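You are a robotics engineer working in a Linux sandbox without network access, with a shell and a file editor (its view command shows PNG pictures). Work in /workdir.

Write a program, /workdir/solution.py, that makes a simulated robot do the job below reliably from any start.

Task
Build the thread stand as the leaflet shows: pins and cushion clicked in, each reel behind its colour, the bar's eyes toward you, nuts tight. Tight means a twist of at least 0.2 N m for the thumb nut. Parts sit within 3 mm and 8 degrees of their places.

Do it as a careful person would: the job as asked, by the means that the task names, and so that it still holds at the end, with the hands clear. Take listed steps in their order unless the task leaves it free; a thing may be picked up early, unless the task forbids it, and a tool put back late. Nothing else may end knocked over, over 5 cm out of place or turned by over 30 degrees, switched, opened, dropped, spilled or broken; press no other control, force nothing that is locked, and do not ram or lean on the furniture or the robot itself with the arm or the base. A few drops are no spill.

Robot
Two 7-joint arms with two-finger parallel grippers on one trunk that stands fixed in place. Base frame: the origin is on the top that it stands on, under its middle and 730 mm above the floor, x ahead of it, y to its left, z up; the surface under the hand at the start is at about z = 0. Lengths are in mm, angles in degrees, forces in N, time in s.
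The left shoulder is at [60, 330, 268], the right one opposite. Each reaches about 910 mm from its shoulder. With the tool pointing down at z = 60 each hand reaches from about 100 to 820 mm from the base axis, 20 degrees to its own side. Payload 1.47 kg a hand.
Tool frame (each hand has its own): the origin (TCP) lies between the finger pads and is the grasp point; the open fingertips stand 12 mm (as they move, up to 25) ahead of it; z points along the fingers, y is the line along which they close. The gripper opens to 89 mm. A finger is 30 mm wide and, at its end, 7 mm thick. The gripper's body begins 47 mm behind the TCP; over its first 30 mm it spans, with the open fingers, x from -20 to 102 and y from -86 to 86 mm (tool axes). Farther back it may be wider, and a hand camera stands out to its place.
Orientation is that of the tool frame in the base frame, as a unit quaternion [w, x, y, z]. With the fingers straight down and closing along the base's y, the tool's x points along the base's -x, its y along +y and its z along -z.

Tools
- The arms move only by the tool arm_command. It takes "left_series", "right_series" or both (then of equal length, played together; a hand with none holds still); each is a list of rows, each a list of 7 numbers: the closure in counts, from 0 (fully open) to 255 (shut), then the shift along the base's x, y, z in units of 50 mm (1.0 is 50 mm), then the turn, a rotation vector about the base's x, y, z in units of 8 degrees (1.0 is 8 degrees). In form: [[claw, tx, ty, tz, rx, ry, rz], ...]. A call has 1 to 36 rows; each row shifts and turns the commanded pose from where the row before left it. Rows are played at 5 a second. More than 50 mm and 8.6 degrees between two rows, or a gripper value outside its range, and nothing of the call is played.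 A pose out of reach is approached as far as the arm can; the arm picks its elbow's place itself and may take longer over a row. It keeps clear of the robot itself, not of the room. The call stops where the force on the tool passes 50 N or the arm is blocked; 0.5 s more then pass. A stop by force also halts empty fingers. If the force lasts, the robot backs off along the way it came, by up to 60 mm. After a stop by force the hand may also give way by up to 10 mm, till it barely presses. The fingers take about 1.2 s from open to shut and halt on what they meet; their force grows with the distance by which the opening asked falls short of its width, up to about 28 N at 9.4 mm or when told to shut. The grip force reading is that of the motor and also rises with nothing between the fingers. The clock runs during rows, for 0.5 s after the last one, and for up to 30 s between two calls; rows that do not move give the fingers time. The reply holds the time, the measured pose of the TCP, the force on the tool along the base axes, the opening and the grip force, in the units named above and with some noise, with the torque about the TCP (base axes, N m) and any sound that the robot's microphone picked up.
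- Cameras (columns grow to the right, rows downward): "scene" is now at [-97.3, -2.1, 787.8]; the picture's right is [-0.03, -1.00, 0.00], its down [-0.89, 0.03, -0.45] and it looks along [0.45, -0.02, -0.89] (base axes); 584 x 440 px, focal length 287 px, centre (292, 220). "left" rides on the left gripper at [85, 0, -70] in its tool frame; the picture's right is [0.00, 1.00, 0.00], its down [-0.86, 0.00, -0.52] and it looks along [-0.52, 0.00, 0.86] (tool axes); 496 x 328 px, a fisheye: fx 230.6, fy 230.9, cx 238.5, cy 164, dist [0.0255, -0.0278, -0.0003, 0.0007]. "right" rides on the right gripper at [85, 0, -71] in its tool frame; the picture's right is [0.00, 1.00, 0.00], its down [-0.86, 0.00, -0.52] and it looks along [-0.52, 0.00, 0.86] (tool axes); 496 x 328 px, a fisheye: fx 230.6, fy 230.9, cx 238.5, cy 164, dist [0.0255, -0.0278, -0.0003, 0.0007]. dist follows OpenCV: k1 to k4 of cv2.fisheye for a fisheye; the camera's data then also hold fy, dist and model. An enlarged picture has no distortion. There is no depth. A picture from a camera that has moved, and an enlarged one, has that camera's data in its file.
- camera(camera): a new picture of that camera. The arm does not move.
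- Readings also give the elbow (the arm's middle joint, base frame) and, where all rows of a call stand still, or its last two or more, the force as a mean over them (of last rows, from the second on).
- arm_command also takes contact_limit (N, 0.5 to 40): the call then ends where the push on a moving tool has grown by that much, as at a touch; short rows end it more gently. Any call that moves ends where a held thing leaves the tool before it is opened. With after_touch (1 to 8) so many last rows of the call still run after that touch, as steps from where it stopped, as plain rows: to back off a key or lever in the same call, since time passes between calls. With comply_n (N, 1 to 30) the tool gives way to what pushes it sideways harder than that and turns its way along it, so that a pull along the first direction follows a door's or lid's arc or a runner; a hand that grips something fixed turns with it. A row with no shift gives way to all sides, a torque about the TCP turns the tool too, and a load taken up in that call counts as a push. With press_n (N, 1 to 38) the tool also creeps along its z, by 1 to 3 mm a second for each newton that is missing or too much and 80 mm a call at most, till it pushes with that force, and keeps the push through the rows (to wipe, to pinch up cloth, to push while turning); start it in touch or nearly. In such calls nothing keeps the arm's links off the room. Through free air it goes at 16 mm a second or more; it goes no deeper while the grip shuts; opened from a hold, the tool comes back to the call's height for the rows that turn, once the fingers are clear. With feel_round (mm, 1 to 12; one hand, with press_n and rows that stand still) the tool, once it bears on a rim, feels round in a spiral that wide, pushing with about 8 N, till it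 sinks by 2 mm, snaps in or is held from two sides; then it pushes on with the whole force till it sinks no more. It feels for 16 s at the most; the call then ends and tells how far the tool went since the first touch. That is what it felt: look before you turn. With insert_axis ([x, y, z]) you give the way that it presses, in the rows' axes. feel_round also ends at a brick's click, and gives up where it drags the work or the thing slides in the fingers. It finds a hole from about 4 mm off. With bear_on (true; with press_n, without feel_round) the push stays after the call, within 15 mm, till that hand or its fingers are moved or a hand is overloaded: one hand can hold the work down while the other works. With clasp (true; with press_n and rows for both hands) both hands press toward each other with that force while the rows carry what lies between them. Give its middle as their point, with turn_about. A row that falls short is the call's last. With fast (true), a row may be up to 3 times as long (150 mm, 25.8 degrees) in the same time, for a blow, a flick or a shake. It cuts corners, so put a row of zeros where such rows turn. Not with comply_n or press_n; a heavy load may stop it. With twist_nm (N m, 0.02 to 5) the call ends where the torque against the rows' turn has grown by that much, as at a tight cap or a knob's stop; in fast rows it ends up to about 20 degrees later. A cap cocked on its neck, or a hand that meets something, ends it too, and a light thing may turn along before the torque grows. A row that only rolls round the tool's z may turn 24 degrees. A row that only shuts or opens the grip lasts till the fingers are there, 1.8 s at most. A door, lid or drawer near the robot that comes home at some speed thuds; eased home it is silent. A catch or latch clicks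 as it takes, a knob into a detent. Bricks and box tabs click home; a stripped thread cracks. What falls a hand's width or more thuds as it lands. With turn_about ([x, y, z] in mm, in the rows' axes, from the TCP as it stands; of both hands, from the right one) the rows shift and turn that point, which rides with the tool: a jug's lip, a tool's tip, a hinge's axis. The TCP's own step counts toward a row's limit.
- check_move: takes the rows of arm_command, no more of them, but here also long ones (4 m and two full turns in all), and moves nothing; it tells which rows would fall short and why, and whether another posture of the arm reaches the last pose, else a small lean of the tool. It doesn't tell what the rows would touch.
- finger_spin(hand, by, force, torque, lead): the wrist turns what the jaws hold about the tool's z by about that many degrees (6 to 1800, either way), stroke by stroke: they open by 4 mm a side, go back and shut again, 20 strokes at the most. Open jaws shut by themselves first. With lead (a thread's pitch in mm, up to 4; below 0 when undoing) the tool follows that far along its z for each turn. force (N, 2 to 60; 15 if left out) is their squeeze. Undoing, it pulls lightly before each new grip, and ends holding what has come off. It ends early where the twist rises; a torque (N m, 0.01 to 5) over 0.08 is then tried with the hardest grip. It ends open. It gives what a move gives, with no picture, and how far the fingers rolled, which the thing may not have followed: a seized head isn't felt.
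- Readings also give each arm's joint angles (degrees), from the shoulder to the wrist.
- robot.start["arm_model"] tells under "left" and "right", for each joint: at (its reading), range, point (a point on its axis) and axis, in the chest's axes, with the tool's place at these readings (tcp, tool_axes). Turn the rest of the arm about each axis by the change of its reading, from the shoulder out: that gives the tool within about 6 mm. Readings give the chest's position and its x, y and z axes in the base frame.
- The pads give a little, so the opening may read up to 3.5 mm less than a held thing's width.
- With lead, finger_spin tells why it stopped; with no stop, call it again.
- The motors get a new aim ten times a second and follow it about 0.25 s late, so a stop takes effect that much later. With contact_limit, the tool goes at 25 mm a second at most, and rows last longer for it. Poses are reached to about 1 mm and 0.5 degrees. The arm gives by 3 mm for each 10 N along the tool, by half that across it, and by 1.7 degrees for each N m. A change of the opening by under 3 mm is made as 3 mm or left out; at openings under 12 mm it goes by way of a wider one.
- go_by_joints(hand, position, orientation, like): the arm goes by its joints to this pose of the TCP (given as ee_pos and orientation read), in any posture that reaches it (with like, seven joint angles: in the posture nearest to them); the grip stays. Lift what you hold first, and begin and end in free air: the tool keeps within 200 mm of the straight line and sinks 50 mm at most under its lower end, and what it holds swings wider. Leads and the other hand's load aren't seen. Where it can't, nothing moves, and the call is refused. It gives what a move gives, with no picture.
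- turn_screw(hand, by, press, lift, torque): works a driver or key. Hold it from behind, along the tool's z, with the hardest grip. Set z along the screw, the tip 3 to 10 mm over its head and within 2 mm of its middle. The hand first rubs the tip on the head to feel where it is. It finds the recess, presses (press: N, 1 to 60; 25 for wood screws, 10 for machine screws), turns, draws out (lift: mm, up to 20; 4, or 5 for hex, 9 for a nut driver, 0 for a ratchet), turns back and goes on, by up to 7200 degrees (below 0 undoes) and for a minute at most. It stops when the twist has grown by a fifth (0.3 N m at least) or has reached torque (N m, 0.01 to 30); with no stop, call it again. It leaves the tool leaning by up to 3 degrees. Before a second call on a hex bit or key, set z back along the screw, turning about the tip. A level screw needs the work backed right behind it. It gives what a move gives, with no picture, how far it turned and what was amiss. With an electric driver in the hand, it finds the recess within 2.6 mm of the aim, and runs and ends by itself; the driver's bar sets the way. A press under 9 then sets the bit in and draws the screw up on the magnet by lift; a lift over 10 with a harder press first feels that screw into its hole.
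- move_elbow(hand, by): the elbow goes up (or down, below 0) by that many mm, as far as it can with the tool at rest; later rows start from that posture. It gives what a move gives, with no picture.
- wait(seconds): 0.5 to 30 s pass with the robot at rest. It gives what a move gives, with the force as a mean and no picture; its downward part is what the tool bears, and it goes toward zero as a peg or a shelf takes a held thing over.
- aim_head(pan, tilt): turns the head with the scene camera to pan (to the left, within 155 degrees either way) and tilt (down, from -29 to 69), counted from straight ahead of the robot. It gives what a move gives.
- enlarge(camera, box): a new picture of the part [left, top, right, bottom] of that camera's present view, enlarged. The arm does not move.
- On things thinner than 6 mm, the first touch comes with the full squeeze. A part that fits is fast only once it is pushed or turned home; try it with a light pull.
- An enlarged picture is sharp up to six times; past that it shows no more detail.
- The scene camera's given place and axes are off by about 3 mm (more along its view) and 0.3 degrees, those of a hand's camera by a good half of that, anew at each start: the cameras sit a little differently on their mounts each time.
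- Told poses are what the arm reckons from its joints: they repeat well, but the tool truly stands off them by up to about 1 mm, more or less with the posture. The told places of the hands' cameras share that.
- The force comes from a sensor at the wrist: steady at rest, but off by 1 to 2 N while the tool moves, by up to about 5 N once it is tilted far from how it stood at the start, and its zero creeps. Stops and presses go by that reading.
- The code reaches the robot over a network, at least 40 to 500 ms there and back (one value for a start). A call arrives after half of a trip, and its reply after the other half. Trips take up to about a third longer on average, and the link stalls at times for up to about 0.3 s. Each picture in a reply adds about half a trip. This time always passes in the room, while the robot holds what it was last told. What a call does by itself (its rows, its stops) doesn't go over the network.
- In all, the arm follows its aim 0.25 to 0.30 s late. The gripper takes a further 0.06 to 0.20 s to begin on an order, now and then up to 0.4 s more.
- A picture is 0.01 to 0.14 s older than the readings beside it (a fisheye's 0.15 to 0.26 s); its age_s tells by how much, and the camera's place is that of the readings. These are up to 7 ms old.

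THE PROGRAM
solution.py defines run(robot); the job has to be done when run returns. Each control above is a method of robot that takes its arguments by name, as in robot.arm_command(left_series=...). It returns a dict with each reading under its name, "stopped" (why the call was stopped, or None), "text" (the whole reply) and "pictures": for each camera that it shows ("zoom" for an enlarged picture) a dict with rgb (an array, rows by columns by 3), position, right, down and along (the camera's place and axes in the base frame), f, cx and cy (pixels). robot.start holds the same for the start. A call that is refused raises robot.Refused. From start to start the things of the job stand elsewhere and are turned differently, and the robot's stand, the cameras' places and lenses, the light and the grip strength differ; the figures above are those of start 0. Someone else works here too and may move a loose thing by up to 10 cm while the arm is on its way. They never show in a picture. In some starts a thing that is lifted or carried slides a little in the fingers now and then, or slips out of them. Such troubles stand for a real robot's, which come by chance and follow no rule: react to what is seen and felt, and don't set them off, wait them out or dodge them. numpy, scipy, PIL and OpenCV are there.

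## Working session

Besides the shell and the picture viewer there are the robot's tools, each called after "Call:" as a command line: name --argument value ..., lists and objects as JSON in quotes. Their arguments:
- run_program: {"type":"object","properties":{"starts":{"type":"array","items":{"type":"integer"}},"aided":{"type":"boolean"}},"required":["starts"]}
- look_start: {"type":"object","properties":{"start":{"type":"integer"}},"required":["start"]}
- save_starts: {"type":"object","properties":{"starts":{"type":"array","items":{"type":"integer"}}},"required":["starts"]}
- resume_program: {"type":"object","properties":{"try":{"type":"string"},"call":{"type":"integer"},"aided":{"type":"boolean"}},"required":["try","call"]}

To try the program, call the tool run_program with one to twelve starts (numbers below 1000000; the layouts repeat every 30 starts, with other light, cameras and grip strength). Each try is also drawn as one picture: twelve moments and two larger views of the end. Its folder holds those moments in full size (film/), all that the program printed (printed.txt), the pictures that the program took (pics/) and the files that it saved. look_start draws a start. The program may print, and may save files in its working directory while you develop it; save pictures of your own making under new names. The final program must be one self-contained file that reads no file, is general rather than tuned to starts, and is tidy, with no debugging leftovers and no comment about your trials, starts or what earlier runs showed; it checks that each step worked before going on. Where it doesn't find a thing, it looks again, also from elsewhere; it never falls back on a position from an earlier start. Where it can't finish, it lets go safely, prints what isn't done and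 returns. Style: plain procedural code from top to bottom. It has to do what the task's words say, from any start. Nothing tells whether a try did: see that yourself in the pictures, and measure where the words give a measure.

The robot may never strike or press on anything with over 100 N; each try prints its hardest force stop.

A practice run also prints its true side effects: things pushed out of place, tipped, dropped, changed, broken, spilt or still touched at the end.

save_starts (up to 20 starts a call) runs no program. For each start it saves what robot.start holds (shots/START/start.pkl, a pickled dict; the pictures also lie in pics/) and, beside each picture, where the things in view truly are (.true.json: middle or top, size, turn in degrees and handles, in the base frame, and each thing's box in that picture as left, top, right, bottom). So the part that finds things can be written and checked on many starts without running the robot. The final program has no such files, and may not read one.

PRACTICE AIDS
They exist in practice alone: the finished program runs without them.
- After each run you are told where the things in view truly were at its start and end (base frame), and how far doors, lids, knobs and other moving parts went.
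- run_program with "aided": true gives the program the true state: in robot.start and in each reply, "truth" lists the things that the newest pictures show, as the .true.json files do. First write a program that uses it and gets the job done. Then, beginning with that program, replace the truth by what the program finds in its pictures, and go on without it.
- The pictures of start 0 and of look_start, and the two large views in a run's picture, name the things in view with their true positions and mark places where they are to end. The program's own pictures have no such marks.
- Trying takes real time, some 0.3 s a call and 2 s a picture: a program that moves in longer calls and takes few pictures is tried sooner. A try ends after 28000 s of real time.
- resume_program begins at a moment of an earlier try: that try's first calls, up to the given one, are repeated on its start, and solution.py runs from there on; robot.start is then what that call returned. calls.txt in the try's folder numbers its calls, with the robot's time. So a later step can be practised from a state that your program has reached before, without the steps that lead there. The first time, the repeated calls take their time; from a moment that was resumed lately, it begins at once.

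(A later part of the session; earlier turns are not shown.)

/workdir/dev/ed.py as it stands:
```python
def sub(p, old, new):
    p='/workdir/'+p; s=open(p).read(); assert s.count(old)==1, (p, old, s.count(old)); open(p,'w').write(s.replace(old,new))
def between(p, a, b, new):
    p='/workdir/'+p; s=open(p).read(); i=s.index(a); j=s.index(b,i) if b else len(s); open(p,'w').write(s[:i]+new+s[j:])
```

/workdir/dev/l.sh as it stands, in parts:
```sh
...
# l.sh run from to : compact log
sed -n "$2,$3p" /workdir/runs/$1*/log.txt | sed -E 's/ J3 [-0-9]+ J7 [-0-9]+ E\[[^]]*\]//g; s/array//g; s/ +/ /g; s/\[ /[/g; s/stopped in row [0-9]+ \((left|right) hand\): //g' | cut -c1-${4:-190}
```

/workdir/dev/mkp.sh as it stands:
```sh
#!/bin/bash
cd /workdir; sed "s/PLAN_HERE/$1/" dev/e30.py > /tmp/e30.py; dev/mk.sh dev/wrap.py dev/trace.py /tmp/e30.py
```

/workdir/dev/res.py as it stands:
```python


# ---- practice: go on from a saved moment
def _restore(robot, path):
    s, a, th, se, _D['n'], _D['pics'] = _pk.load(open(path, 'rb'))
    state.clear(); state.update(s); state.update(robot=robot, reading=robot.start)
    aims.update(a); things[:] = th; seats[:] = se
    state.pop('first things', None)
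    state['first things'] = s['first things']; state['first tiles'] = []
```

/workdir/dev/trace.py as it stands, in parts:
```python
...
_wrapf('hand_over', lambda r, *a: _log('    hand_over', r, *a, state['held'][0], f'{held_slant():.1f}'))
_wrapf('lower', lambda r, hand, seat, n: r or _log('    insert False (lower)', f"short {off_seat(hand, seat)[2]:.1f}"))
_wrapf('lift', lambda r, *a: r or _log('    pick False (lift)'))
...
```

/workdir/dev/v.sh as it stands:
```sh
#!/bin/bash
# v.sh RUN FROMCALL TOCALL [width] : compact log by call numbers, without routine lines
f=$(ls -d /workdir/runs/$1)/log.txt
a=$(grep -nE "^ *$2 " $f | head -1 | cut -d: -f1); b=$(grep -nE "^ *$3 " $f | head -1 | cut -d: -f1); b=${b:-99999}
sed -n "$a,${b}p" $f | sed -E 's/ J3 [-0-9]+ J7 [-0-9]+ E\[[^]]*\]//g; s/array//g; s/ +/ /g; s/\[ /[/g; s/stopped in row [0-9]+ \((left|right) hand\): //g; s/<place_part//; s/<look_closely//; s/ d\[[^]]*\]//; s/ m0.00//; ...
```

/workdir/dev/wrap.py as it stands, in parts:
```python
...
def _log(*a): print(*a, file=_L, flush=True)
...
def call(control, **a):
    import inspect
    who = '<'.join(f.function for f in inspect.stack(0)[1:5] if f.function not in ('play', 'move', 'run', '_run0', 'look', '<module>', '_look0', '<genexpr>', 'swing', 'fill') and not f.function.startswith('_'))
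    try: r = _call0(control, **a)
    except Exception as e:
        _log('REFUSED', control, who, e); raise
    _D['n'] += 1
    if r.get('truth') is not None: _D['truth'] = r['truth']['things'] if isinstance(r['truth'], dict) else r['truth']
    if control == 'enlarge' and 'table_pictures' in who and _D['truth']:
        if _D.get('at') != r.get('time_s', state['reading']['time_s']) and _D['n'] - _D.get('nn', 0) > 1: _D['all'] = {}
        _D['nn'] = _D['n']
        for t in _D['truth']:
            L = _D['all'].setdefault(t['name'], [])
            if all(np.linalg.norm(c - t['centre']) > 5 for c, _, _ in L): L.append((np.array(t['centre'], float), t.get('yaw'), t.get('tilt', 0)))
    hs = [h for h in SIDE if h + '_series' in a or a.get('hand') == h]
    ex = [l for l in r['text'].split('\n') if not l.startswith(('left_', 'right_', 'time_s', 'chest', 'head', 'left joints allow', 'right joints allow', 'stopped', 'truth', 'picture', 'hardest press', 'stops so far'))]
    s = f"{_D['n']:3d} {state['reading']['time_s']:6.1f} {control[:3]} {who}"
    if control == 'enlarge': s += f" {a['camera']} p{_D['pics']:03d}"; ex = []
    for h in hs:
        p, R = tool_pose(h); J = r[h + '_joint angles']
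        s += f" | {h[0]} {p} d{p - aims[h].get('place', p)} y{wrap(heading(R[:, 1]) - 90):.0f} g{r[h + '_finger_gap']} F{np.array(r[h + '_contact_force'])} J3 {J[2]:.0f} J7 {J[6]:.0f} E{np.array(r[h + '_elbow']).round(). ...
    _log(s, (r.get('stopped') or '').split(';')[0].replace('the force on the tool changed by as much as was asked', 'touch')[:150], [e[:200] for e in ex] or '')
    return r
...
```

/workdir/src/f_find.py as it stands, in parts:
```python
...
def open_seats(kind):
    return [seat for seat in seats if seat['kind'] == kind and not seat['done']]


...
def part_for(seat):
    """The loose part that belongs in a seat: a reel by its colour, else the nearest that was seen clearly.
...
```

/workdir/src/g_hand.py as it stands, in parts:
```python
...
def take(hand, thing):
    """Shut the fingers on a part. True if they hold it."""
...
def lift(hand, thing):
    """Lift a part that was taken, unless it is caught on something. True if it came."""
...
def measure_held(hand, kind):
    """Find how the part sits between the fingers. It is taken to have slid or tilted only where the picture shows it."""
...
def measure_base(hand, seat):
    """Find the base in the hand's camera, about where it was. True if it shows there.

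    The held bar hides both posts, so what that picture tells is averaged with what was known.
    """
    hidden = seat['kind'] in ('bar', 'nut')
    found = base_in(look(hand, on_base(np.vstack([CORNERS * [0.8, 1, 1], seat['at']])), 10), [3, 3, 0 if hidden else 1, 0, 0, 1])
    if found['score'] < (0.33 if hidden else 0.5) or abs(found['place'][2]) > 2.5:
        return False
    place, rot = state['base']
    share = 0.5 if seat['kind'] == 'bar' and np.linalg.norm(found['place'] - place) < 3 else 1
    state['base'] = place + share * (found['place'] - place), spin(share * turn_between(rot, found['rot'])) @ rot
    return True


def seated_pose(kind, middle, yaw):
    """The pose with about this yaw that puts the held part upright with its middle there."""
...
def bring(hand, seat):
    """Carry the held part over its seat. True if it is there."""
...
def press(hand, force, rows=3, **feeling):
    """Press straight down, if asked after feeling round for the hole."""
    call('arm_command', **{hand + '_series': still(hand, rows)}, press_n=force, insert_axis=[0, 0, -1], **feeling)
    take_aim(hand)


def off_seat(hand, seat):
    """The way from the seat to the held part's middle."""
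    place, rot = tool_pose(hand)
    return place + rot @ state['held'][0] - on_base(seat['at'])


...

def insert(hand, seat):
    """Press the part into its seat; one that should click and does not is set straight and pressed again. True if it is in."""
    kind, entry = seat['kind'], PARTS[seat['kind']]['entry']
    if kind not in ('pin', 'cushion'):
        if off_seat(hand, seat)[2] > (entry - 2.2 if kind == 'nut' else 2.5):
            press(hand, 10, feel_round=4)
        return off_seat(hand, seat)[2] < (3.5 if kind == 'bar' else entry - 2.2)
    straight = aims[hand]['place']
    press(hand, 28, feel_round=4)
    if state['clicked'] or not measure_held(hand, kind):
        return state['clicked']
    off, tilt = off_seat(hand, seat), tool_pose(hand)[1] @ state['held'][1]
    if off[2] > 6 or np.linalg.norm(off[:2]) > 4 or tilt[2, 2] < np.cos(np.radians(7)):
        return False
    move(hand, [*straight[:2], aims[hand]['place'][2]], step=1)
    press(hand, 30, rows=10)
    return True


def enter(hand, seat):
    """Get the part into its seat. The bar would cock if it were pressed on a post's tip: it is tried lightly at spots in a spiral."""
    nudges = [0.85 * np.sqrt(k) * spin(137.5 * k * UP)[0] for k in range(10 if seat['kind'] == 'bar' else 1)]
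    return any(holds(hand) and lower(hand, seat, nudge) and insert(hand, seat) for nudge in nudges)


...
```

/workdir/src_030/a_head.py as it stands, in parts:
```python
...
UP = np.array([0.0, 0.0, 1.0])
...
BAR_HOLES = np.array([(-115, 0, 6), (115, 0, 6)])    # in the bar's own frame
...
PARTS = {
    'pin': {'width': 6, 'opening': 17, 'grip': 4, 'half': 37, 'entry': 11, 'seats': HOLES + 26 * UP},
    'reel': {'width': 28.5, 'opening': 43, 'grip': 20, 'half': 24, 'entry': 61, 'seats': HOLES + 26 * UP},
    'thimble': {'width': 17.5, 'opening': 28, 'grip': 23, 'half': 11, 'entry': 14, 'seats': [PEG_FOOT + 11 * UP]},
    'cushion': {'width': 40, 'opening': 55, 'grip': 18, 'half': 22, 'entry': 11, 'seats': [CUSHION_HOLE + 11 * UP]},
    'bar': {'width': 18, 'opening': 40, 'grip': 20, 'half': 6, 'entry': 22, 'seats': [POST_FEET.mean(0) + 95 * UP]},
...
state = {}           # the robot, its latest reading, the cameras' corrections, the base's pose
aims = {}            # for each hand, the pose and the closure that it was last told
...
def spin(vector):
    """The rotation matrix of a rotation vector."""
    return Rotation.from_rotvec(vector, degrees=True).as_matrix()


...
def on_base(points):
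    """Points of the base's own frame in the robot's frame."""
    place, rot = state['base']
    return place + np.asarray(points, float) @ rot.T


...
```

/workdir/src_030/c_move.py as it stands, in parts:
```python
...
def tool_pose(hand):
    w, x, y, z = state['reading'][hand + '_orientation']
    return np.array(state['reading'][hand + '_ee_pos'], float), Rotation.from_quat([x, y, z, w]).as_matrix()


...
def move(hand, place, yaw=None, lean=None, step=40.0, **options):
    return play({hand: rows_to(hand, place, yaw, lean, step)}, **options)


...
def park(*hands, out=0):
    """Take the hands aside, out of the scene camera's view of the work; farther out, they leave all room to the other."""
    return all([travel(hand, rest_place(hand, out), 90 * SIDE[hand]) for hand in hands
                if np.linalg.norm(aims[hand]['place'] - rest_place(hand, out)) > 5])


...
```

```bash
cd /workdir; python - <<'E'
exec(open('dev/ed.py').read())
sub('src/g_hand.py','''            press(hand, 10, feel_round=4)
        return off_seat(hand, seat)[2] < (3.5 if kind == 'bar' else entry - 2.2)
''','''            press(hand, 10, feel_round=4)
        if kind == 'bar' and off_seat(hand, seat)[2] > 1.5 and measure_held(hand, kind):
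            cocked = abs((tool_pose(hand)[1] @ state['held'][1])[2, 0]) * BAR_HOLES[1, 0]
            return off_seat(hand, seat)[2] + cocked < entry - 5
        return off_seat(hand, seat)[2] < (7 if kind == 'bar' else entry - 2.2)
''')
E
sed -i "s/y{wrap(heading(R\[:, 1\]) - 90):.0f}/y{wrap(heading(R[:, 1]) - 90):.1f}/" dev/wrap.py
cat > dev/e34.py <<'E'


def _run0(robot):
    _restore(robot, '/workdir/runs/030_start49/state0425.pkl')
    seat = open_seats('bar')[0]; thing = part_for(seat); hand = 'right'
    park('left', out=90)
    take(hand, thing); lift(hand, thing); state['balked'] = []
    rng = np.random.default_rng(1)
    for k in range(9):
        bring(hand, seat); measure_base(hand, seat); b1 = state['base']
        dx, dy, dyaw = rng.normal(size=3) * [0.7, 0.7, 0.25]
        _log('##', np.array([dx, dy, dyaw]))
        state['base'] = b1[0] + b1[1] @ [dx, dy, 0], spin(dyaw * UP) @ b1[1]
        state['base'] = state['base'][0] + (b1[1] - state['base'][1]) @ seat['at'], state['base'][1]
        _log('    enter', enter(hand, seat))
        measure_held(hand, 'bar')
        place, yaw, lean = seated_pose('bar', on_base(seat['at']), aims[hand]['yaw'])
        move(hand, [*aims[hand]['place'][:2], place[2] + 26], aims[hand]['yaw'], lean, contact_limit=8)
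        state['base'] = b1
E
dev/mk.sh dev/wrap.py dev/trace.py dev/res.py dev/e34.py
```

```text
1547 solution.py
```

Call:
resume_program --try "030_start49" --call 425 --aided true

```text
start 49: the program ran to its end; ended at 1305 s after 273 calls; force stops 0; side effects: reel bar is still touched; picture: runs/033_start49/film.png
truly, at the start (base frame, mm): thread stand base middle [315.0, -9.0, 64.0], turned 169.0 degrees; cotton reel middle [325.0, 173.0, 30.0], turned 0.0 degrees; cotton reel middle [265.0, 237.0, 30.0], turned 0.0 degrees; cotton reel middle [385.0, 173.0, 30.0], turned 0.0 degrees; cotton reel middle [265.0, 173.0, 30.0], turned 0.0 degrees; cotton reel middle [385.0, 237.0, 30.0], turned 0.0 degrees; cotton reel middle [325.0, 237.0, 30.0], turned 0.0 degrees; thimble middle [339.0, -438.0, 9.0], turned -173.0 degrees; guide bar middle [355.0, -270.0, 20.0], turned 0.0 degrees; reel pin middle [250.0, -315.0, 45.0], turned 0.0 degrees; reel pin middle [250.0, -360.0, 45.0], turned 0.0 degrees; reel pin middle [285.0, -315.0, 45.0], turned 0.0 degrees; reel pin middle [285.0, -360.0, 45.0], turned 0.0 degrees; reel pin middle [320.0, -315.0, 45.0], turned 0.0 degrees; reel pin middle [320.0, -360.0, 45.0], turned 0.0 degrees; pin cushion middle [369.0, -338.0, 30.0], turned 0.0 degrees
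truly, at the end (base frame, mm): thread stand base middle [279.0, -53.0, 64.0], turned -93.0 degrees; cotton reel middle [254.0, 56.0, 43.0], turned -108.0 degrees; cotton reel middle [252.0, 13.0, 43.0], turned -53.0 degrees; cotton reel middle [250.0, -30.0, 43.0], turned -53.0 degrees; cotton reel middle [248.0, -73.0, 43.0], turned -68.0 degrees; cotton reel middle [246.0, -116.0, 43.0], turned -84.0 degrees; cotton reel middle [245.0, -159.0, 43.0], turned 66.0 degrees; thimble middle [319.0, -100.0, 27.0], turned -105.0 degrees; guide bar middle [317.0, -55.0, 138.0], turned -92.0 degrees; reel pin middle [254.0, 56.0, 42.0], turned 150.0 degrees; reel pin middle [252.0, 13.0, 42.0], turned -12.0 degrees; reel pin middle [250.0, -30.0, 42.0], turned 2.0 degrees; reel pin middle [248.0, -73.0, 42.0], turned 35.0 degrees; reel pin middle [244.0, -159.0, 42.0], turned 63.0 degrees; reel pin middle [246.0, -116.0, 42.0], turned 89.0 degrees; pin cushion middle [323.0, -15.0, 27.0], turned 43.0 degrees
```

```bash
cd /workdir; dev/v.sh 033_start49 436 999 200 | sed -E 's/T \[.*//; s/Toff.*Ttilt/T/; s/ g18.0//; s/ g17.9//; s/True bar off//' | grep -E "^##|touch|enter|insert|base_in" | paste -sd' ' | sed 's/ base_in/\nbase_in/g; s/arm lower | r //g; s/insert False (lower) //g; s/ F\[[^]]*\] touch//g' | cut -c1-700
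```

```text
base_in base [282.5 -49.9 -0.1] tilt 0.0 yaw -91.7 sc 0.35  ## [0.2 0.6 0.1] 443 [324.3 -50.7 130.6] y88.1   insert True bar short -0.4 click True  enter True 
base_in base [282.5 -49.9 0. ] tilt 0.0 yaw -91.7 sc 0.43  ## [-0.9 0.6 0.1] 451 [325.8 -48.7 151.9] y88.1   short 21.0 456 [324.9 -49.7 152.6] y88.2   short 21.7 461 [326.2 -47.4 152.2] y88.2   short 21.3 465 [326.3 -49.7 152.2] y88.2   short 21.3 469 [324.2 -48.4 152.2] y88.2   short 21.3 473 [327.2 -47.8 151.8] y88.2   short 21.1 477 [324.4 -50.9 141.2] y88.1  478 arm press<insert | r [322.3 -53.4 127. ] y85.9 g18.7 F[3.6 -1.3 6.5] ['went: [-2.1, -2.5, -2.8]']  insert True bar short -3.7 click True  enter True 480 arm | r [321.8 -54.1 128.1] y86.4 g18.5  
base_in base [281.1 -51.3 0. ] tilt 0.0 yaw -92.0 sc 0.37  ## [-0.4 0.4 0.1] 487 [325.3 -50. 148.9] y87.7   short 20.8 491 [324.6 -50.6 149. ] y88.3   short 21.0 495 [325. -49. 149] y88.3   short 20.9 499 [325.1 -51.8 149.1] y88.4   short 21.1 503 [323. -48.9 149.1] y87.9   short 21.0 508 [326.2 -49.3 148.7] y87.9   short 20.6 513 [323.8 -51.9 148.8] y87.9   short 20.7 517 [323.1 -48.6 148.7] y87.9   short 20.6 520 [327.2 -51.5 148.8] y88.1   short 20.5 524 [322.2 -52.3 138.8] y87.9  525 arm press<insert | r [321.6 -53.5 126.7] y87.5 F[-0.4 -0.1 0.8] SANK ['went: [-0.5, -1.4, -12.1]']  insert True bar short -1.8 click True  enter True 
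base_in base [280.7 -51.2 -0. ] tilt 0.0 yaw -92.0 sc 0.34  ## [0.2 0. 0.1] 533 [324.3 -50.9 148.4] y88.1   short 19.9 536 [322. -52.4 134.8] y87.8  537 arm press<insert | r [320.1 -54.9 124. ] y87.3 F[8.9 -4.2 6.9] ['went: [-2.4, -2.5, -3.7]']  insert True bar short -4.1 click True  enter True 539 arm | r [320.2 -54.7 135. ] y87.4  
base_in base [280.5 -52.4 -0. ] tilt 0.0 yaw -92.4 sc 0.38  ## [-0.5 -0.1 -0.1] 546 [323.2 -51.4 145.8] y87.4   short 19.8 549 [322.4 -53.4 145. ] y87.3   short 19.3 553 [322.8 -51.3 146.1] y87.5   short 20.3 558 [323.5 -53.7 146. ] y87.6   short 20.3 561 [322. -50.9 145.8] y87.5   short 20.2 565 [324.5 -51.1 145.5] y87.5   short 19.9 568 [322.1 -54.3 135.6] y87.4  569 arm press<insert | r [320.9 -54.2 123.3] y87.6 F[-0.7 -0.2 0.8] SANK ['went: [-1.3, 0.2, -12.1]']  insert True bar short -2.3 click True  enter True 
base_in base [279.6 -52.2 0. ] tilt 0.0 yaw -92.2 sc 0.35  ## [0.4 0. -0.1] 577 [322.7 -53.1 146.3] y87.7   short 21.6 580 [322.2 -53.9 144.1] y87.6   short 19.4 584 [322.8 -51.8 145.3] y87.7   short 20.6 589 [323.8 -53.8 145.3] y87.2   short 20.7 594 [321.5 -52.3 145.5] y87.2   short 20.9 597 [324.5 -52.4 145.4] y87.7   short 20.7 602 [321.9 -55.7 135.7] y87.5  603 arm press<insert | r [320.2 -55.6 122.7] y87.4 F[-0.1 -0.2 1.3] SANK ['went: [-1.6, -0.7, -6.5]']  insert True bar short -2.1 click True  enter True 
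base_in base [279.9 -52. -0. ] tilt 0.0 yaw -92.3 sc 0.34  ## [-0.5 -0.2 0. ] 611 [322.5 -52.1 145. ] y88.1   short 21.0 614 [320.8 -53.9 123.6] y87.4 g17.6   insert True bar short -0.1 click True  enter True 
base_in base [280. -52.2 -0. ] tilt 0.0 yaw -92.3 sc 0.35  ## [-0.2 0.9 0.3] 622 [323.5 -52.7 145. ] y87.9 g17.6   short 20.9 625 [322.6 -54.4 142.4] y87.7   short 18.6 628 [323.3 -50.9 144.7] y87.9 g17.6   short 20.9 633 [324.7 -53.8 144.4] y88.1 g17.6   short 20.7 638 [321.5 -52.2 144.6] y88.1 g17.6   short 21.0 642 [325.1 -51.4 144.5] y87.4 g17.6   short 21.0 646 [322.8 -55.8 142.2] y87.7   short 18.7 650 [322.6 -50.4 144.8] y87.9 g17.6   short 21.1 655 [325.9 -53.7 144.3] y88.1 g17.6   short 20.8 660 [321.4 -54.7 134.8] y87.7  661 arm press<insert | r [320.3 -54.9 121.7] y87.5 F[0.1 -0.2 1.2] SANK ['went: [-1.1, -0.3, -6.4]']  insert True bar short -1.8 click True  enter True 
base_in base [280. -51.8 -0. ] tilt 0.0 yaw -92.2 sc 0.33  ## [-1.9 -1.3 -0. ] 669 [321.7 -50.9 143.4] y87.5 g17.6   short 20.6 673 [320.7 -51.6 143.7] y87.8 g17.6   short 21.0 678 [321.2 -49.9 144. ] y87.8 g17.6   short 21.3 683 [322.2 -52.1 143.9] y87.8 g17.6   short 21.2 687 [319.4 -50.9 143.5] y87.9 g17.6   short 20.8 691 [323.1 -50.1 144.2] y87.4 g17.6   short 21.6 695 [320.4 -54.4 133.5] y87.4 g17.6  696 arm press<insert | r [321.4 -55.7 121.6] y87.6 F[-0.6 -0.5 0.6] SANK ['went: [0.9, -1.5, -12.0]']  insert True bar short -1.0 click True  enter True
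```

```bash
cd /workdir; python - <<'E'
exec(open('dev/ed.py').read())
between('src/g_hand.py','def insert(','def enter(','''def click_in(hand, seat):
    """Press a pin or the cushion into its hole; if it does not click, set it straight and press again. True if it is in."""
    straight = aims[hand]['place']
    press(hand, 28, feel_round=4)
    if state['clicked'] or not measure_held(hand, seat['kind']):
        return state['clicked']
    off, tilt = off_seat(hand, seat), tool_pose(hand)[1] @ state['held'][1]
    if off[2] > 6 or np.linalg.norm(off[:2]) > 4 or tilt[2, 2] < np.cos(np.radians(7)):
        return False
    move(hand, [*straight[:2], aims[hand]['place'][2]], step=1)
    press(hand, 30, rows=10)
    return True


def insert(hand, seat):
    """Press the part on into its seat. True if it is in; the bar must be on both posts."""
    kind, entry = seat['kind'], PARTS[seat['kind']]['entry']
    if kind in ('pin', 'cushion'):
        return click_in(hand, seat)
    if kind == 'bar':
        press(hand, 10, rows=8)
        if off_seat(hand, seat)[2] > 1.5:
            measure_held(hand, kind)
        cocked = abs((tool_pose(hand)[1] @ state['held'][1])[2, 0]) * BAR_HOLES[1, 0]
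        return off_seat(hand, seat)[2] + cocked < entry - 5
    if off_seat(hand, seat)[2] > (entry - 2.2 if kind == 'nut' else 2.5):
        press(hand, 10, feel_round=4)
    return off_seat(hand, seat)[2] < entry - 2.2


''')
sub('src/g_hand.py',"range(10 if seat['kind'] == 'bar' else 1)","range(14 if seat['kind'] == 'bar' else 1)")
sub('src/g_hand.py',"share = 0.5 if","share = 0.35 if")
E
dev/mkp.sh '{0:1,1:1,2:1}'
```

```text
1552 solution.py
```

Call:
run_program --starts '[5,16,18,35]' --aided true

```text
start 5: the program ran to its end; ended at 862 s after 387 calls; force stops 0; side effects: none; picture: runs/034_start5/film.png
truly, at the start (base frame, mm): thread stand base middle [362.0, -4.0, 64.0], turned -103.0 degrees; cotton reel middle [375.0, 223.0, 30.0], turned 0.0 degrees; cotton reel middle [315.0, 287.0, 30.0], turned 0.0 degrees; cotton reel middle [435.0, 223.0, 30.0], turned 0.0 degrees; cotton reel middle [315.0, 223.0, 30.0], turned 0.0 degrees; cotton reel middle [435.0, 287.0, 30.0], turned 0.0 degrees; cotton reel middle [375.0, 287.0, 30.0], turned 0.0 degrees; thimble middle [328.0, -397.0, 11.0], turned 3.0 degrees; guide bar middle [405.0, -220.0, 20.0], turned 0.0 degrees; reel pin middle [300.0, -265.0, 45.0], turned 0.0 degrees; reel pin middle [300.0, -310.0, 45.0], turned 0.0 degrees; reel pin middle [335.0, -265.0, 45.0], turned 0.0 degrees; reel pin middle [335.0, -310.0, 45.0], turned 0.0 degrees; reel pin middle [370.0, -265.0, 45.0], turned 0.0 degrees; reel pin middle [370.0, -310.0, 45.0], turned 0.0 degrees; pin cushion middle [419.0, -288.0, 30.0], turned 0.0 degrees
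truly, at the end (base frame, mm): thread stand base middle [239.0, 0.0, 64.0], turned -92.0 degrees; cotton reel middle [375.0, 223.0, 30.0], turned 0.0 degrees; cotton reel middle [315.0, 287.0, 30.0], turned 0.0 degrees; cotton reel middle [435.0, 223.0, 30.0], turned 0.0 degrees; cotton reel middle [315.0, 223.0, 30.0], turned 0.0 degrees; cotton reel middle [435.0, 287.0, 30.0], turned 0.0 degrees; cotton reel middle [375.0, 287.0, 30.0], turned 0.0 degrees; thimble middle [328.0, -397.0, 11.0], turned 3.0 degrees; guide bar middle [405.0, -220.0, 20.0], turned 0.0 degrees; reel pin middle [140.0, 10.0, 7.0], turned -171.0 degrees; reel pin middle [123.0, 7.0, 5.0], turned 162.0 degrees; reel pin middle [212.0, 109.0, 42.0], turned 24.0 degrees; reel pin middle [332.0, -305.0, 56.0], turned 40.0 degrees; reel pin middle [210.0, 23.0, 42.0], turned 80.0 degrees; reel pin middle [211.0, 66.0, 42.0], turned 126.0 degrees; pin cushion middle [419.0, -288.0, 30.0], turned 0.0 degrees
Not done: pin, pin, pin, reel, reel, reel, reel, reel, reel, thimble, cushion, bar, nut, nut

start 16: the program ran to its end; ended at 444 s after 224 calls; force stops 0; side effects: none; picture: runs/034_start16/film.png
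truly, at the start (base frame, mm): thread stand base middle [352.0, 6.0, 64.0], turned -98.0 degrees; cotton reel middle [375.0, 223.0, 30.0], turned 0.0 degrees; cotton reel middle [315.0, 287.0, 30.0], turned 0.0 degrees; cotton reel middle [435.0, 223.0, 30.0], turned 0.0 degrees; cotton reel middle [315.0, 223.0, 30.0], turned 0.0 degrees; cotton reel middle [435.0, 287.0, 30.0], turned 0.0 degrees; cotton reel middle [375.0, 287.0, 30.0], turned 0.0 degrees; thimble middle [392.0, -391.0, 11.0], turned 108.0 degrees; guide bar middle [405.0, -220.0, 20.0], turned 0.0 degrees; reel pin middle [300.0, -265.0, 45.0], turned 0.0 degrees; reel pin middle [300.0, -310.0, 45.0], turned 0.0 degrees; reel pin middle [335.0, -265.0, 45.0], turned 0.0 degrees; reel pin middle [335.0, -310.0, 45.0], turned 0.0 degrees; reel pin middle [370.0, -265.0, 45.0], turned 0.0 degrees; reel pin middle [370.0, -310.0, 45.0], turned 0.0 degrees; pin cushion middle [419.0, -288.0, 30.0], turned 0.0 degrees
truly, at the end (base frame, mm): thread stand base middle [352.0, 6.0, 64.0], turned -98.0 degrees; cotton reel middle [375.0, 223.0, 30.0], turned 0.0 degrees; cotton reel middle [315.0, 287.0, 30.0], turned 0.0 degrees; cotton reel middle [435.0, 223.0, 30.0], turned 0.0 degrees; cotton reel middle [315.0, 223.0, 30.0], turned 0.0 degrees; cotton reel middle [435.0, 287.0, 30.0], turned 0.0 degrees; cotton reel middle [375.0, 287.0, 30.0], turned 0.0 degrees; thimble middle [392.0, -391.0, 11.0], turned 108.0 degrees; guide bar middle [404.0, -220.0, 20.0], turned 0.0 degrees; reel pin middle [337.0, 117.0, 42.0], turned -174.0 degrees; reel pin middle [325.0, -16.0, 53.0], turned 80.0 degrees; reel pin middle [331.0, 74.0, 42.0], turned 124.0 degrees; reel pin middle [326.0, 32.0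, 42.0], turned 156.0 degrees; reel pin middle [370.0, -265.0, 45.0], turned 0.0 degrees; reel pin middle [370.0, -310.0, 45.0], turned 0.0 degrees; pin cushion middle [419.0, -288.0, 30.0], turned 0.0 degrees
Not done: pin, pin, pin, reel, reel, reel, reel, reel, reel, thimble, cushion, bar, nut, nut

start 18: the program ran to its end; ended at 872 s after 416 calls; force stops 0; side effects: none; picture: runs/034_start18/film.png
truly, at the start (base frame, mm): thread stand base middle [417.0, -3.0, 64.0], turned -102.0 degrees; cotton reel middle [375.0, 223.0, 30.0], turned 0.0 degrees; cotton reel middle [315.0, 287.0, 30.0], turned 0.0 degrees; cotton reel middle [435.0, 223.0, 30.0], turned 0.0 degrees; cotton reel middle [315.0, 223.0, 30.0], turned 0.0 degrees; cotton reel middle [435.0, 287.0, 30.0], turned 0.0 degrees; cotton reel middle [375.0, 287.0, 30.0], turned 0.0 degrees; thimble middle [415.0, -368.0, 11.0], turned 135.0 degrees; guide bar middle [405.0, -220.0, 20.0], turned 0.0 degrees; reel pin middle [300.0, -265.0, 45.0], turned 0.0 degrees; reel pin middle [300.0, -310.0, 45.0], turned 0.0 degrees; reel pin middle [335.0, -265.0, 45.0], turned 0.0 degrees; reel pin middle [335.0, -310.0, 45.0], turned 0.0 degrees; reel pin middle [370.0, -265.0, 45.0], turned 0.0 degrees; reel pin middle [370.0, -310.0, 45.0], turned 0.0 degrees; pin cushion middle [419.0, -288.0, 30.0], turned 0.0 degrees
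truly, at the end (base frame, mm): thread stand base middle [260.0, 2.0, 64.0], turned -92.0 degrees; cotton reel middle [375.0, 223.0, 30.0], turned 0.0 degrees; cotton reel middle [315.0, 287.0, 30.0], turned 0.0 degrees; cotton reel middle [435.0, 223.0, 30.0], turned 0.0 degrees; cotton reel middle [315.0, 223.0, 30.0], turned 0.0 degrees; cotton reel middle [435.0, 287.0, 30.0], turned 0.0 degrees; cotton reel middle [375.0, 287.0, 30.0], turned 0.0 degrees; thimble middle [415.0, -368.0, 11.0], turned 135.0 degrees; guide bar middle [405.0, -220.0, 20.0], turned 0.0 degrees; reel pin middle [231.0, 24.0, 42.0], turned 24.0 degrees; reel pin middle [234.0, 110.0, 42.0], turned -74.0 degrees; reel pin middle [232.0, 68.0, 42.0], turned 118.0 degrees; reel pin middle [335.0, -310.0, 45.0], turned 0.0 degrees; reel pin middle [370.0, -265.0, 45.0], turned 0.0 degrees; reel pin middle [370.0, -310.0, 45.0], turned 0.0 degrees; pin cushion middle [419.0, -288.0, 30.0], turned 0.0 degrees
Not done: pin, pin, pin, reel, reel, reel, reel, reel, reel, thimble, cushion, bar, nut, nut

start 35: the program ran to its end; ended at 712 s after 314 calls; force stops 0; side effects: none; picture: runs/034_start35/film.png
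truly, at the start (base frame, mm): thread stand base middle [362.0, -4.0, 64.0], turned -103.0 degrees; cotton reel middle [375.0, 223.0, 30.0], turned 0.0 degrees; cotton reel middle [315.0, 287.0, 30.0], turned 0.0 degrees; cotton reel middle [435.0, 223.0, 30.0], turned 0.0 degrees; cotton reel middle [315.0, 223.0, 30.0], turned 0.0 degrees; cotton reel middle [435.0, 287.0, 30.0], turned 0.0 degrees; cotton reel middle [375.0, 287.0, 30.0], turned 0.0 degrees; thimble middle [328.0, -397.0, 11.0], turned 3.0 degrees; guide bar middle [405.0, -220.0, 20.0], turned 0.0 degrees; reel pin middle [300.0, -265.0, 45.0], turned 0.0 degrees; reel pin middle [300.0, -310.0, 45.0], turned 0.0 degrees; reel pin middle [335.0, -265.0, 45.0], turned 0.0 degrees; reel pin middle [335.0, -310.0, 45.0], turned 0.0 degrees; reel pin middle [370.0, -265.0, 45.0], turned 0.0 degrees; reel pin middle [370.0, -310.0, 45.0], turned 0.0 degrees; pin cushion middle [419.0, -288.0, 30.0], turned 0.0 degrees
truly, at the end (base frame, mm): thread stand base middle [241.0, 1.0, 64.0], turned -92.0 degrees; cotton reel middle [375.0, 223.0, 30.0], turned 0.0 degrees; cotton reel middle [315.0, 287.0, 30.0], turned 0.0 degrees; cotton reel middle [435.0, 223.0, 30.0], turned 0.0 degrees; cotton reel middle [315.0, 223.0, 30.0], turned 0.0 degrees; cotton reel middle [435.0, 287.0, 30.0], turned 0.0 degrees; cotton reel middle [375.0, 287.0, 30.0], turned 0.0 degrees; thimble middle [328.0, -397.0, 11.0], turned 3.0 degrees; guide bar middle [405.0, -220.0, 20.0], turned 0.0 degrees; reel pin middle [116.0, -37.0, 5.0], turned -18.0 degrees; reel pin middle [176.0, -123.0, 19.0], turned -122.0 degrees; reel pin middle [211.0, 24.0, 42.0], turned -160.0 degrees; reel pin middle [215.0, 110.0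, 42.0], turned 167.0 degrees; reel pin middle [213.0, 67.0, 42.0], turned 38.0 degrees; reel pin middle [370.0, -310.0, 45.0], turned 0.0 degrees; pin cushion middle [419.0, -288.0, 30.0], turned 0.0 degrees
Not done: pin, pin, pin, reel, reel, reel, reel, reel, reel, thimble, cushion, bar, nut, nut
```

```bash
cd /workdir; dev/s.sh '034*' | sed -E 's/ (re|th|cu|ba|nu)!FAIL@[0-9]+//g'; for s in 5 35 16; do echo "== $s"; grep -E "DROP|SEEN|near pin|pick|=== fill .* pin|hand_over |EXC" runs/034_start$s/log.txt | sed -E 's/array//g; s/np.float[0-9]+//g; s/ +/ /g' | cut -c1-190 | head -48; done
```

```text
034_start5 pi!FAIL@133[TDp] pi!FAIL@189[TDp] pi!FAIL@266[RpD] pi@338[p] pi@360 pi@383 
034_start16 pi@115[TD] pi@168[D] pi@221[TD] 
034_start18 pi!FAIL@111[TDp] pi!FAIL@171[pD] pi!FAIL@255[UTDp] pi@319[p] pi@365[p] pi@413[U] 
034_start35 pi!FAIL@115[TDp] pi!FAIL@173[pTD] pi@269[Du] pi@290 pi@311 
== 5
 SEEN pin [([301.0, -310.0, 44.0], 0, 0.76)] T []
 near pin [ 300.6 -310. 45.9] tilt 0.0 yaw 0.0 sc 0.79 m0.00 [0.02, 0.06] was [ 300.6 -309.6 44. ] 0.76 tilt 0 T (([ 300., -310., 45.]), 0.0, 0)
 pick True pin
 DROP pin [ 281.8 -223.2 204.6]
 SEEN pin [([215.0, -253.0, 14.0], 79, (0.82))] T [([217.0, -256.0, 5.0], -63.0, 93)]
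 near pin [ 220.4 -258.9 5.3] tilt 93.5 yaw -152.4 sc 0.88 m0.00 [0.03, 0.11] was [ 215.2 -252.9 14. ] 0.87 tilt 79 T (([ 217., -256., 5.]), -63.0, 93)
 near pin [ 220.4 -258.9 5.4] tilt 93.7 yaw -152.4 sc 0.78 m0.00 [0.03, 0.11] was [ 220.4 -258.9 5.3] 0.87 tilt 94 T (([ 217., -256., 5.]), -63.0, 93)
 pick True pin
 near pin [119.7 3.3 3. ] tilt 89.7 yaw 71.7 sc 0.90 m0.00 [0.02, 0.1] was [119.6 4.7 3. ] 0.87 tilt 90 T (([122., 7., 5.]), 162.0, 93)
 pick False pin
=== fill False pin [-107.5 -30. 42. ] call 133
 SEEN pin [([301.0, -265.0, 44.0], 0, 0.74)] T [([121.0, 7.0, 5.0], 161.0, 93)]
 near pin [ 300.6 -265.2 45.6] tilt 0.0 yaw 0.0 sc 0.80 m0.00 [0.01, 0.02] was [ 300.9 -264.7 44. ] 0.74 tilt 0 T (([ 300., -265., 45.]), 0.0, 0)
 pick True pin
 DROP pin [ 290.7 -226.5 204.9]
 SEEN pin [([297.0, -264.0, 14.0], 90, (0.79))] T [([292.0, -264.0, 22.0], 11.0, 90), ([121.0, 7.0, 5.0], 161.0, 93)]
 near pin [ 292.3 -262.1 19.7] tilt 90.5 yaw -78.4 sc 0.95 m0.00 [0.2, 0.38] was [ 296.8 -264.1 14. ] 0.87 tilt 90 T (([ 292., -264., 22.]), 11.0, 90)
 pick False pin
=== fill False pin [-64.5 -30. 42. ] call 189
 SEEN pin [([297.0, -265.0, 14.0], 92, (0.8))] T [([292.0, -263.0, 22.0], 11.0, 90), ([121.0, 7.0, 5.0], 161.0, 93)]
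 near pin [ 292.2 -262.1 22.5] tilt 93.4 yaw -78.8 sc 0.95 m0.00 [0.06, 0.1] was [ 296.8 -264.7 14. ] 0.89 tilt 92 T (([ 292., -263., 22.]), 11.0, 90)
 pick True pin
 near pin [120.2 3.8 3. ] tilt 91.8 yaw -107.6 sc 0.86 m0.00 [0.0, 0.06] was [119.6 4.7 3. ] 0.89 tilt 90 T (([121., 8., 5.]), 161.0, 93)
 near pin [120.1 8. 8.5] tilt 89.4 yaw 70.5 sc 0.88 m0.00 [0.02, 0.11] was [120.2 3.8 3. ] 0.89 tilt 92 T (([121., 8., 5.]), 161.0, 93)
 pick False pin
 SEEN pin [([336.0, -310.0, 44.0], 0, 0.73)] T [([137.0, 10.0, 8.0], 53.0, 86), ([121.0, 8.0, 5.0], 161.0, 93)]
 near pin [ 335.4 -309.7 45.5] tilt 0.0 yaw 0.0 sc 0.84 m0.00 [0.01, 0.03] was [ 335.7 -309.6 44. ] 0.73 tilt 0 T (([ 335., -310., 45.]), 0.0, 0)
 pick True pin
 DROP pin [ 331.3 -304.1 132.9]
=== fill False pin [-21.5 -30. 42. ] call 266
 SEEN pin [([118.0, 8.0, 14.0], 87, (0.64))] T [([137.0, 10.0, 8.0], 53.0, 86), ([121.0, 8.0, 5.0], 161.0, 93)]
 near pin [136.1 11.3 7.7] tilt 93.7 yaw 99.9 sc 0.90 m0.00 [0.03, 0.12] was [117.5 8. 14. ] 0.94 tilt 87 T (([137., 10., 8.]), 53.0, 86)
 near pin [135.7 10.9 8.7] tilt 88.4 yaw 102.2 sc 0.85 m0.00 [0.03, 0.07] was [136.1 11.3 7.7] 0.94 tilt 94 T (([137., 10., 8.]), 53.0, 86)
 pick False pin
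 SEEN pin [([336.0, -265.0, 44.0], 0, (0.93))] T [([140.0, 10.0, 7.0], -171.0, 87), ([123.0, 7.0, 5.0], 162.0, 93)]
 near pin [ 335.4 -264.4 45.8] tilt 0.0 yaw 0.0 sc 0.81 m0.00 [0.04, 0.07] was [ 335.5 -264.6 44. ] 0.93 tilt 0 T (([ 335., -265., 45.]), 0.0, 0)
 pick True pin
=== fill True pin [-107.5 -30. 42. ] call 338
 near pin [ 370.3 -309.6 45.4] tilt 0.0 yaw 0.0 sc 0.85 m0.00 [0.01, 0.05] was [ 370.6 -310. 44. ] 0.69 tilt 0 T (([ 370., -310., 45.]), 0.0, 0)
 pick True pin
=== fill True pin [-64.5 -30. 42. ] call 360
 near pin [ 370.6 -264.4 45.6] tilt 0.0 yaw 0.0 sc 0.80 m0.00 [0.01, 0.04] was [ 370.6 -264.7 44. ] 0.76 tilt 0 T (([ 370., -265., 45.]), 0.0, 0)
 pick True pin
=== fill True pin [-21.5 -30. 42. ] call 383
== 35
 SEEN pin [([300.0, -310.0, 44.0], 0, 0.73)] T []
 near pin [ 300.2 -309.6 45.1] tilt 0.0 yaw 0.0 sc 0.73 m0.00 [0.03, 0.06] was [ 299.9 -310.3 44. ] 0.73 tilt 0 T (([ 300., -310., 45.]), 0.0, 0)
 pick True pin
 DROP pin [241.7 -22.9 205.3]
 SEEN pin [([251.0, -66.0, 14.0], 99, (0.77))] T [([249.0, -65.0, 21.0], 20.0, 93)]
 near pin [248.9 -64.1 18.4] tilt 90.8 yaw -80.5 sc 0.75 m0.00 [-0.04, 0.03] was [250.9 -65.8 14. ] 0.96 tilt 99 T (([249., -65., 21.]), 20.0, 93)
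 pick False pin
=== fill False pin [-107.5 -30. 42. ] call 115
 SEEN pin [([251.0, -66.0, 14.0], 99, (0.76))] T [([249.0, -65.0, 21.0], 20.0, 93)]
 near pin [249.3 -64.5 17.6] tilt 93.6 yaw -79.5 sc 0.79 m0.00 [0.01, 0.09] was [250.8 -66. 14. ] 0.96 tilt 99 T (([249., -65., 21.]), 20.0, 93)
 pick False pin
 SEEN pin [([301.0, -265.0, 44.0], 0, 0.73)] T [([249.0, -65.0, 21.0], 20.0, 93)]
 near pin [ 299.8 -264.9 44.6] tilt 0.0 yaw 0.0 sc 0.78 m0.00 [0.02, 0.02] was [ 301.1 -264.9 44. ] 0.73 tilt 0 T (([ 300., -265., 45.]), 0.0, 0)
 pick True pin
 DROP pin [242.4 -44. 205.2]
=== fill False pin [-64.5 -30. 42. ] call 173
 SEEN pin [([335.0, -265.0, 44.0], 0, 0.84)] T [([116.0, -37.0, 5.0], -18.0, 93), ([176.0, -123.0, 19.0], -122.0, 90)]
 near pin [ 335.2 -265.2 44.9] tilt 0.0 yaw 0.0 sc 0.81 m0.00 [0.0, 0.04] was [ 334.7 -264.6 44. ] 0.84 tilt 0 T (([ 335., -265., 45.]), 0.0, 0)
 pick True pin
 DROP pin [ 333.5 -270.2 107.5]
 SEEN pin [([335.0, -264.0, 44.0], 0, 0.85)] T [([116.0, -37.0, 5.0], -18.0, 93), ([176.0, -123.0, 19.0], -122.0, 90)]
 near pin [ 334.8 -264.4 45.3] tilt 0.0 yaw 0.0 sc 0.74 m0.00 [-0.04, -0.04] was [ 334.6 -264.5 44. ] 0.85 tilt 0 T (([ 335., -265., 45.]), 39.0, 0)
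 pick True pin
=== fill True pin [-21.5 -30. 42. ] call 269
 near pin [ 334.9 -310.1 45.1] tilt 0.0 yaw 0.0 sc 0.75 m0.00 [0.02, 0.03] was [ 336.2 -310. 44. ] 0.73 tilt 0 T (([ 335., -310., 45.]), 0.0, 0)
 pick True pin
=== fill True pin [-107.5 -30. 42. ] call 290
 near pin [ 370.3 -265.2 44.7] tilt 0.0 yaw 0.0 sc 0.68 m0.00 [0.0, 0.04] was [ 371.3 -264.9 44. ] 0.66 tilt 0 T (([ 370., -265., 45.]), 0.0, 0)
 pick True pin
=== fill True pin [-64.5 -30. 42. ] call 311
== 16
 SEEN pin [([300.0, -310.0, 44.0], 0, 0.7)] T []
 near pin [ 299.6 -310.6 44.7] tilt 0.0 yaw 0.0 sc 0.79 m0.00 [0.05, 0.09] was [ 299.8 -310.4 44. ] 0.70 tilt 0 T (([ 300., -310., 45.]), 0.0, 0)
 pick True pin
 DROP pin [325. -16.2 205.6]
 SEEN pin [([300.0, -265.0, 44.0], 0, 0.73)] T []
 near pin [ 299.2 -265.4 44.6] tilt 0.0 yaw 0.0 sc 0.77 m0.00 [0.05, 0.08] was [ 299.8 -265.4 44. ] 0.73 tilt 0 T (([ 300., -265., 45.]), 0.0, 0)
 pick True pin
=== fill True pin [-107.5 -30. 42. ] call 115
 near pin [ 334. -310.4 44.5] tilt 0.0 yaw 0.0 sc 0.78 m0.00 [0.05, 0.09] was [ 335.2 -310.4 44. ] 0.75 tilt 0 T (([ 335., -310., 45.]), 0.0, 0)
 pick True pin
 DROP pin [ 335.8 -304.3 138.1]
 SEEN pin [([335.0, -265.0, 44.0], 0, 0.91)] T []
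 near pin [ 334.4 -265.8 44.9] tilt 0.0 yaw 0.0 sc 0.79 m0.00 [0.05, 0.09] was [ 335.5 -265.4 44. ] 0.91 tilt 0 T (([ 335., -265., 45.]), 0.0, 0)
 pick True pin
=== fill True pin [-64.5 -30. 42. ] call 168
 near pin [ 335.7 -306.1 54.7] tilt 0.0 yaw 0.0 sc 0.77 m0.00 [0.05, 0.08] was [ 337.8 -306.8 44. ] 0.68 tilt 0 T (([ 337., -306., 56.]), 45.0, 0)
 pick True pin
 DROP pin [ 334.2 -256.9 204.4]
 SEEN pin [([336.0, -256.0, 44.0], 0, 0.84)] T []
 near pin [ 333.1 -257. 52.3] tilt 0.0 yaw 0.0 sc 0.60 m0.00 [0.04, 0.08] was [ 336.3 -256.1 44. ] 0.84 tilt 0 T (([ 335., -257., 56.]), 102.0, 0)
 pick True pin
=== fill True pin [-21.5 -30. 42. ] call 221
```

```bash
cd /workdir; dev/v.sh 034_start5 108 134 230; echo; dev/v.sh 034_start5 178 190 200; echo; dev/v.sh 034_start18 86 112 200
```

```text
 near pin [220.4 -258.9 5.3] tilt 93.5 yaw -152.4 sc 0.88 [0.03, 0.11] was [215.2 -252.9 14. ] 0.87 tilt 79 T (([217, -256, 5]), -63.0, 93)
 near pin [220.4 -258.9 5.4] tilt 93.7 yaw -152.4 sc 0.78 [0.03, 0.11] was [220.4 -258.9 5.3] 0.87 tilt 94 T (([217, -256, 5]), -63.0, 93)
114 arm take | r [224.9 -256.9 91.8] y27.7 g16.7 F[0.2 -0.1 -0.1] 
115 arm take | r [225.5 -256.5 27.9] y27.7 g16.7 F[-0.7 -0.4 1.1] touch 
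116 arm take | r [225.7 -256.3 28.8] y27.7 g16.7 F[0.1 -0.1 -0.3] 
118 arm lift | r [225.4 -256.7 42.7] y27.7 g6.1 F[0.1 -0.1 -0.5] 
122 arm lay_by<set_right | r [118.8 -0.8 30. ] y-108.1 g6.1 F[0.4 0.2 0. ] touch 
 near pin [119.7 3.3 3. ] tilt 89.7 yaw 71.7 sc 0.90 [0.02, 0.1] was [119.6 4.7 3. ] 0.87 tilt 90 T (([122, 7, 5]), 162.0, 93)
128 arm take | r [117.6 -3.7 88.5] y-108.1 g16.7 F[0.3 -0.1 0. ] 
130 arm take | r [117.8 -1.8 25.5] y-108.6 g16.7 F[0.2 -0.1 0.4] touch 
131 arm take | r [117.8 -1.7 26.6] y-108.6 g16.7 F[0.1 0. -0.3] 
 pick False pin
=== fill False pin [-107.5 -30. 42. ] call 133

 SEEN pin [([297.0, -264.0, 14.0], 90, np.float64(0.79))] T [([292.0, -264.0, 22.0], 11.0, 90), ([121.0, 7.0, 5.0], 161.0, 93)]
 part_in False pin [211.8 65.7 50. ] tilt 0.0 yaw -91.9 sc 0.03 d [0.2 -0.5 8. ] T (([121, 7, 5]), 161.0, 93)
 near pin [292.3 -262.1 19.7] tilt 90.5 yaw -78.4 sc 0.95 [0.2, 0.38] was [296.8 -264.1 14. ] 0.87 tilt 90 T (([292, -264, 22]), 11.0, 90)
188 arm take | r [290.6 -255.8 107.5] y101.5 g16.7 F[0. -0.2 -0.1] 
189 arm take | r [290.4 -256.2 48.5] y101.5 g16.7 F[-0.4 -1.2 1.8] touch 
 pick False pin
=== fill False pin [-64.5 -30. 42. ] call 189

 86 arm bring | r [299.5 -265.2 204.6] y144.1 g6.0 F[0.1 -0.2 -0.4] 
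 87 arm bring | r [271.6 -107.7 204.3] y144.1 g6.0 F[0.2 -0.1 -0.3] 
 88 arm set_gap<bring | r [271.7 -107.9 204.2] y144.1 g16.8 F[0.2 -0.1 -0.1] ['heard: thud']
 DROP pin [271.7 -107.9 204.2]
 SEEN pin [([308.0, -80.0, 14.0], 89, np.float64(0.68))] T [([303.0, -80.0, 21.0], 136.0, 93)]
 part_in False pin [233.7 110.6 50.5] tilt 0.0 yaw -91.7 sc 0.02 d [0.2 0.1 8.5] T (([303, -80, 21]), 136.0, 93)
111 arm travel | r [304.6 -84.9 125.9] y-132.8 g16.8 F[-0.2 -0.2 1.3] touch 
 pick False pin
=== fill False pin [-107.5 -30. 42. ] call 111
```

```bash
cd /workdir; for d in runs/0[123]*; do [ -f $d/log.txt ] || continue; grep -q DROP $d/log.txt && continue; awk -v d=$d '/thud|no longer|left the tool|has left/{t=1} /^=== fill/{ if(t) printf "%s:%s ", substr(d,6), $4; t=0}' $d/log.txt; done; echo; ls -d runs/0[123]* | while read d; do grep -l "=== fill True nut" $d/log.txt 2>/dev/null; done | wc -l
```

```text
019_start0:thimble 019_start16:pin 019_start22:pin 023_start12:thimble 023_start16:reel 023_start16:bar 
20
```

```bash
cd /workdir; awk '/^ *(10[5-9]|11[0-5]|13[5-9]|14[0-2]) /,0' runs/034_start35/log.txt | grep -vE "^    S |enl " | sed -E 's/ E\[[^]]*\]//g; s/ +/ /g' | cut -c1-210 | head -22; grep -E "^13[12] " runs/034_start5/log.txt | cut -c1-170
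```

```text
 SEEN pin [([251.0, -66.0, 14.0], 99, np.float64(0.77))] T [([249.0, -65.0, 21.0], 20.0, 93)]
 part_in False pin [214.5 109.7 50.1] tilt 0.0 yaw -91.9 sc 0.03 m0.00 d [ 0.1 -0.1 8. ] T (array([249., -65., 21.]), 20.0, 93)
109 219.4 go_ travel<park | l [329.5 454.4 229.7] d[-0.8 90. -0.2] y89.8 g0.0 F[0.2 0.2 0.3] J3 -10 J7 -109 
110 221.2 arm set_gap<take | r [ 329.9 -365.1 230. ] d[ 0.1 -0.1 0. ] y-90.1 g16.8 F[0.6 0. 0.3] J3 -8 J7 -92 
111 223.5 go_ travel<look_closely<take | r [250. -63. 204.9] d[-79.8 302. -25.1] y-77.0 g16.8 F[0.1 0. 0.5] J3 -11 J7 -40 
112 228.3 arm travel<look_closely | r [250.5 -63.1 112.5] d[ 0.3 -0. -0.1] y-77.0 g16.8 F[ 0.1 -0.1 0.6] J3 -11 J7 -39 
 near pin [248.9 -64.1 18.4] tilt 90.8 yaw -80.5 sc 0.75 m0.00 [-0.04, 0.03] was [250.9 -65.8 14. ] 0.96 tilt 99 T (array([249., -65., 21.]), 20.0, 93)
114 231.6 arm take | r [251.8 -78.7 104.5] d[ 0.5 -0. 0.3] y-80.6 g16.8 F[ 0. -0.3 0.9] J3 -8 J7 -32 
115 235.2 arm take | r [251.7 -78.8 44.2] d[ 0.4 -0.1 7.7] y-80.5 g16.8 F[ 0.3 -0.4 2. ] J3 -8 J7 -30 stopped in row 2 (right hand): touch 
 pick False pin
=== fill False pin [-107.5 -30. 42. ] call 115
116 236.6 go_ travel<park<table_pictures | l [329.6 364.3 230.3] d[ 0.1 -90.1 0.6] y89.9 g0.0 F[0.1 0.6 0.4] J3 -7 J7 -92 
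117 238.8 arm rise<travel | r [251.3 -78.8 205.2] d[-0.4 0. 0.2] y-80.5 g16.8 F[ 0.1 -0.3 0.3] J3 -5 J7 -35 
118 241.0 go_ travel<park<table_pictures | r [ 329.6 -365.5 229.4] d[ 77.9 -286.7 24.4] y-89.9 g16.8 F[0.7 0.1 0.1] J3 -8 J7 -92 
 find_base True [240.8 1.3 -0. ] T [(array([241., 1., 64.]), -92.0, 0)]
 SEEN pin [([251.0, -66.0, 14.0], 99, np.float64(0.76))] T [([249.0, -65.0, 21.0], 20.0, 93)]
134 277.0 go_ travel<park | l [330. 454.9 230.4] d[ 0.4 90.6 0.1] y89.9 g0.0 F[0. 0.4 0.1] J3 -10 J7 -110 
135 278.3 arm set_gap<take | r [ 330.1 -364.8 229.4] d[0.5 0.7 0. ] y-89.9 g16.8 F[0.4 0. 0.1] J3 -8 J7 -92 
136 280.8 go_ travel<look_closely<take | r [249.7 -63.5 204.4] d[-79.9 302. -25. ] y-76.5 g16.8 F[ 0.2 -0.5 0.4] J3 -11 J7 -40 
137 285.6 arm travel<look_closely | r [250.4 -63.8 112.9] d[ 0.2 -0.4 0.2] y-77.1 g16.8 F[ 0.1 -0.1 0.6] J3 -12 J7 -39 
 near pin [249.3 -64.5 17.6] tilt 93.6 yaw -79.5 sc 0.79 m0.00 [0.01, 0.09] was [250.8 -66. 14. ] 0.96 tilt 99 T (array([249., -65., 21.]), 20.0, 93)
139 289.3 arm take | r [253.1 -80. 103.3] d[ 0.9 -0.1 0.7] y-79.9 g16.8 F[-0.3 -0.3 0.6] J3 -10 J7 -34 
131  278.1 arm take | r [117.8  -1.7  26.6] d[0.  0.1 0.1] y-108.6 g16.7 F[ 0.1  0.  -0.3] J3 3 J7 9 E[  70 -276  561]  
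132  279.8 arm set_gap<take<set_right | r [117.8  -1.7  26.6] d[0.  0.1 0.1] y-108.6 g11.8 F[ 0.1  0.1 -0.3] J3 3 J7 9 E[  70 -276  561]  
```

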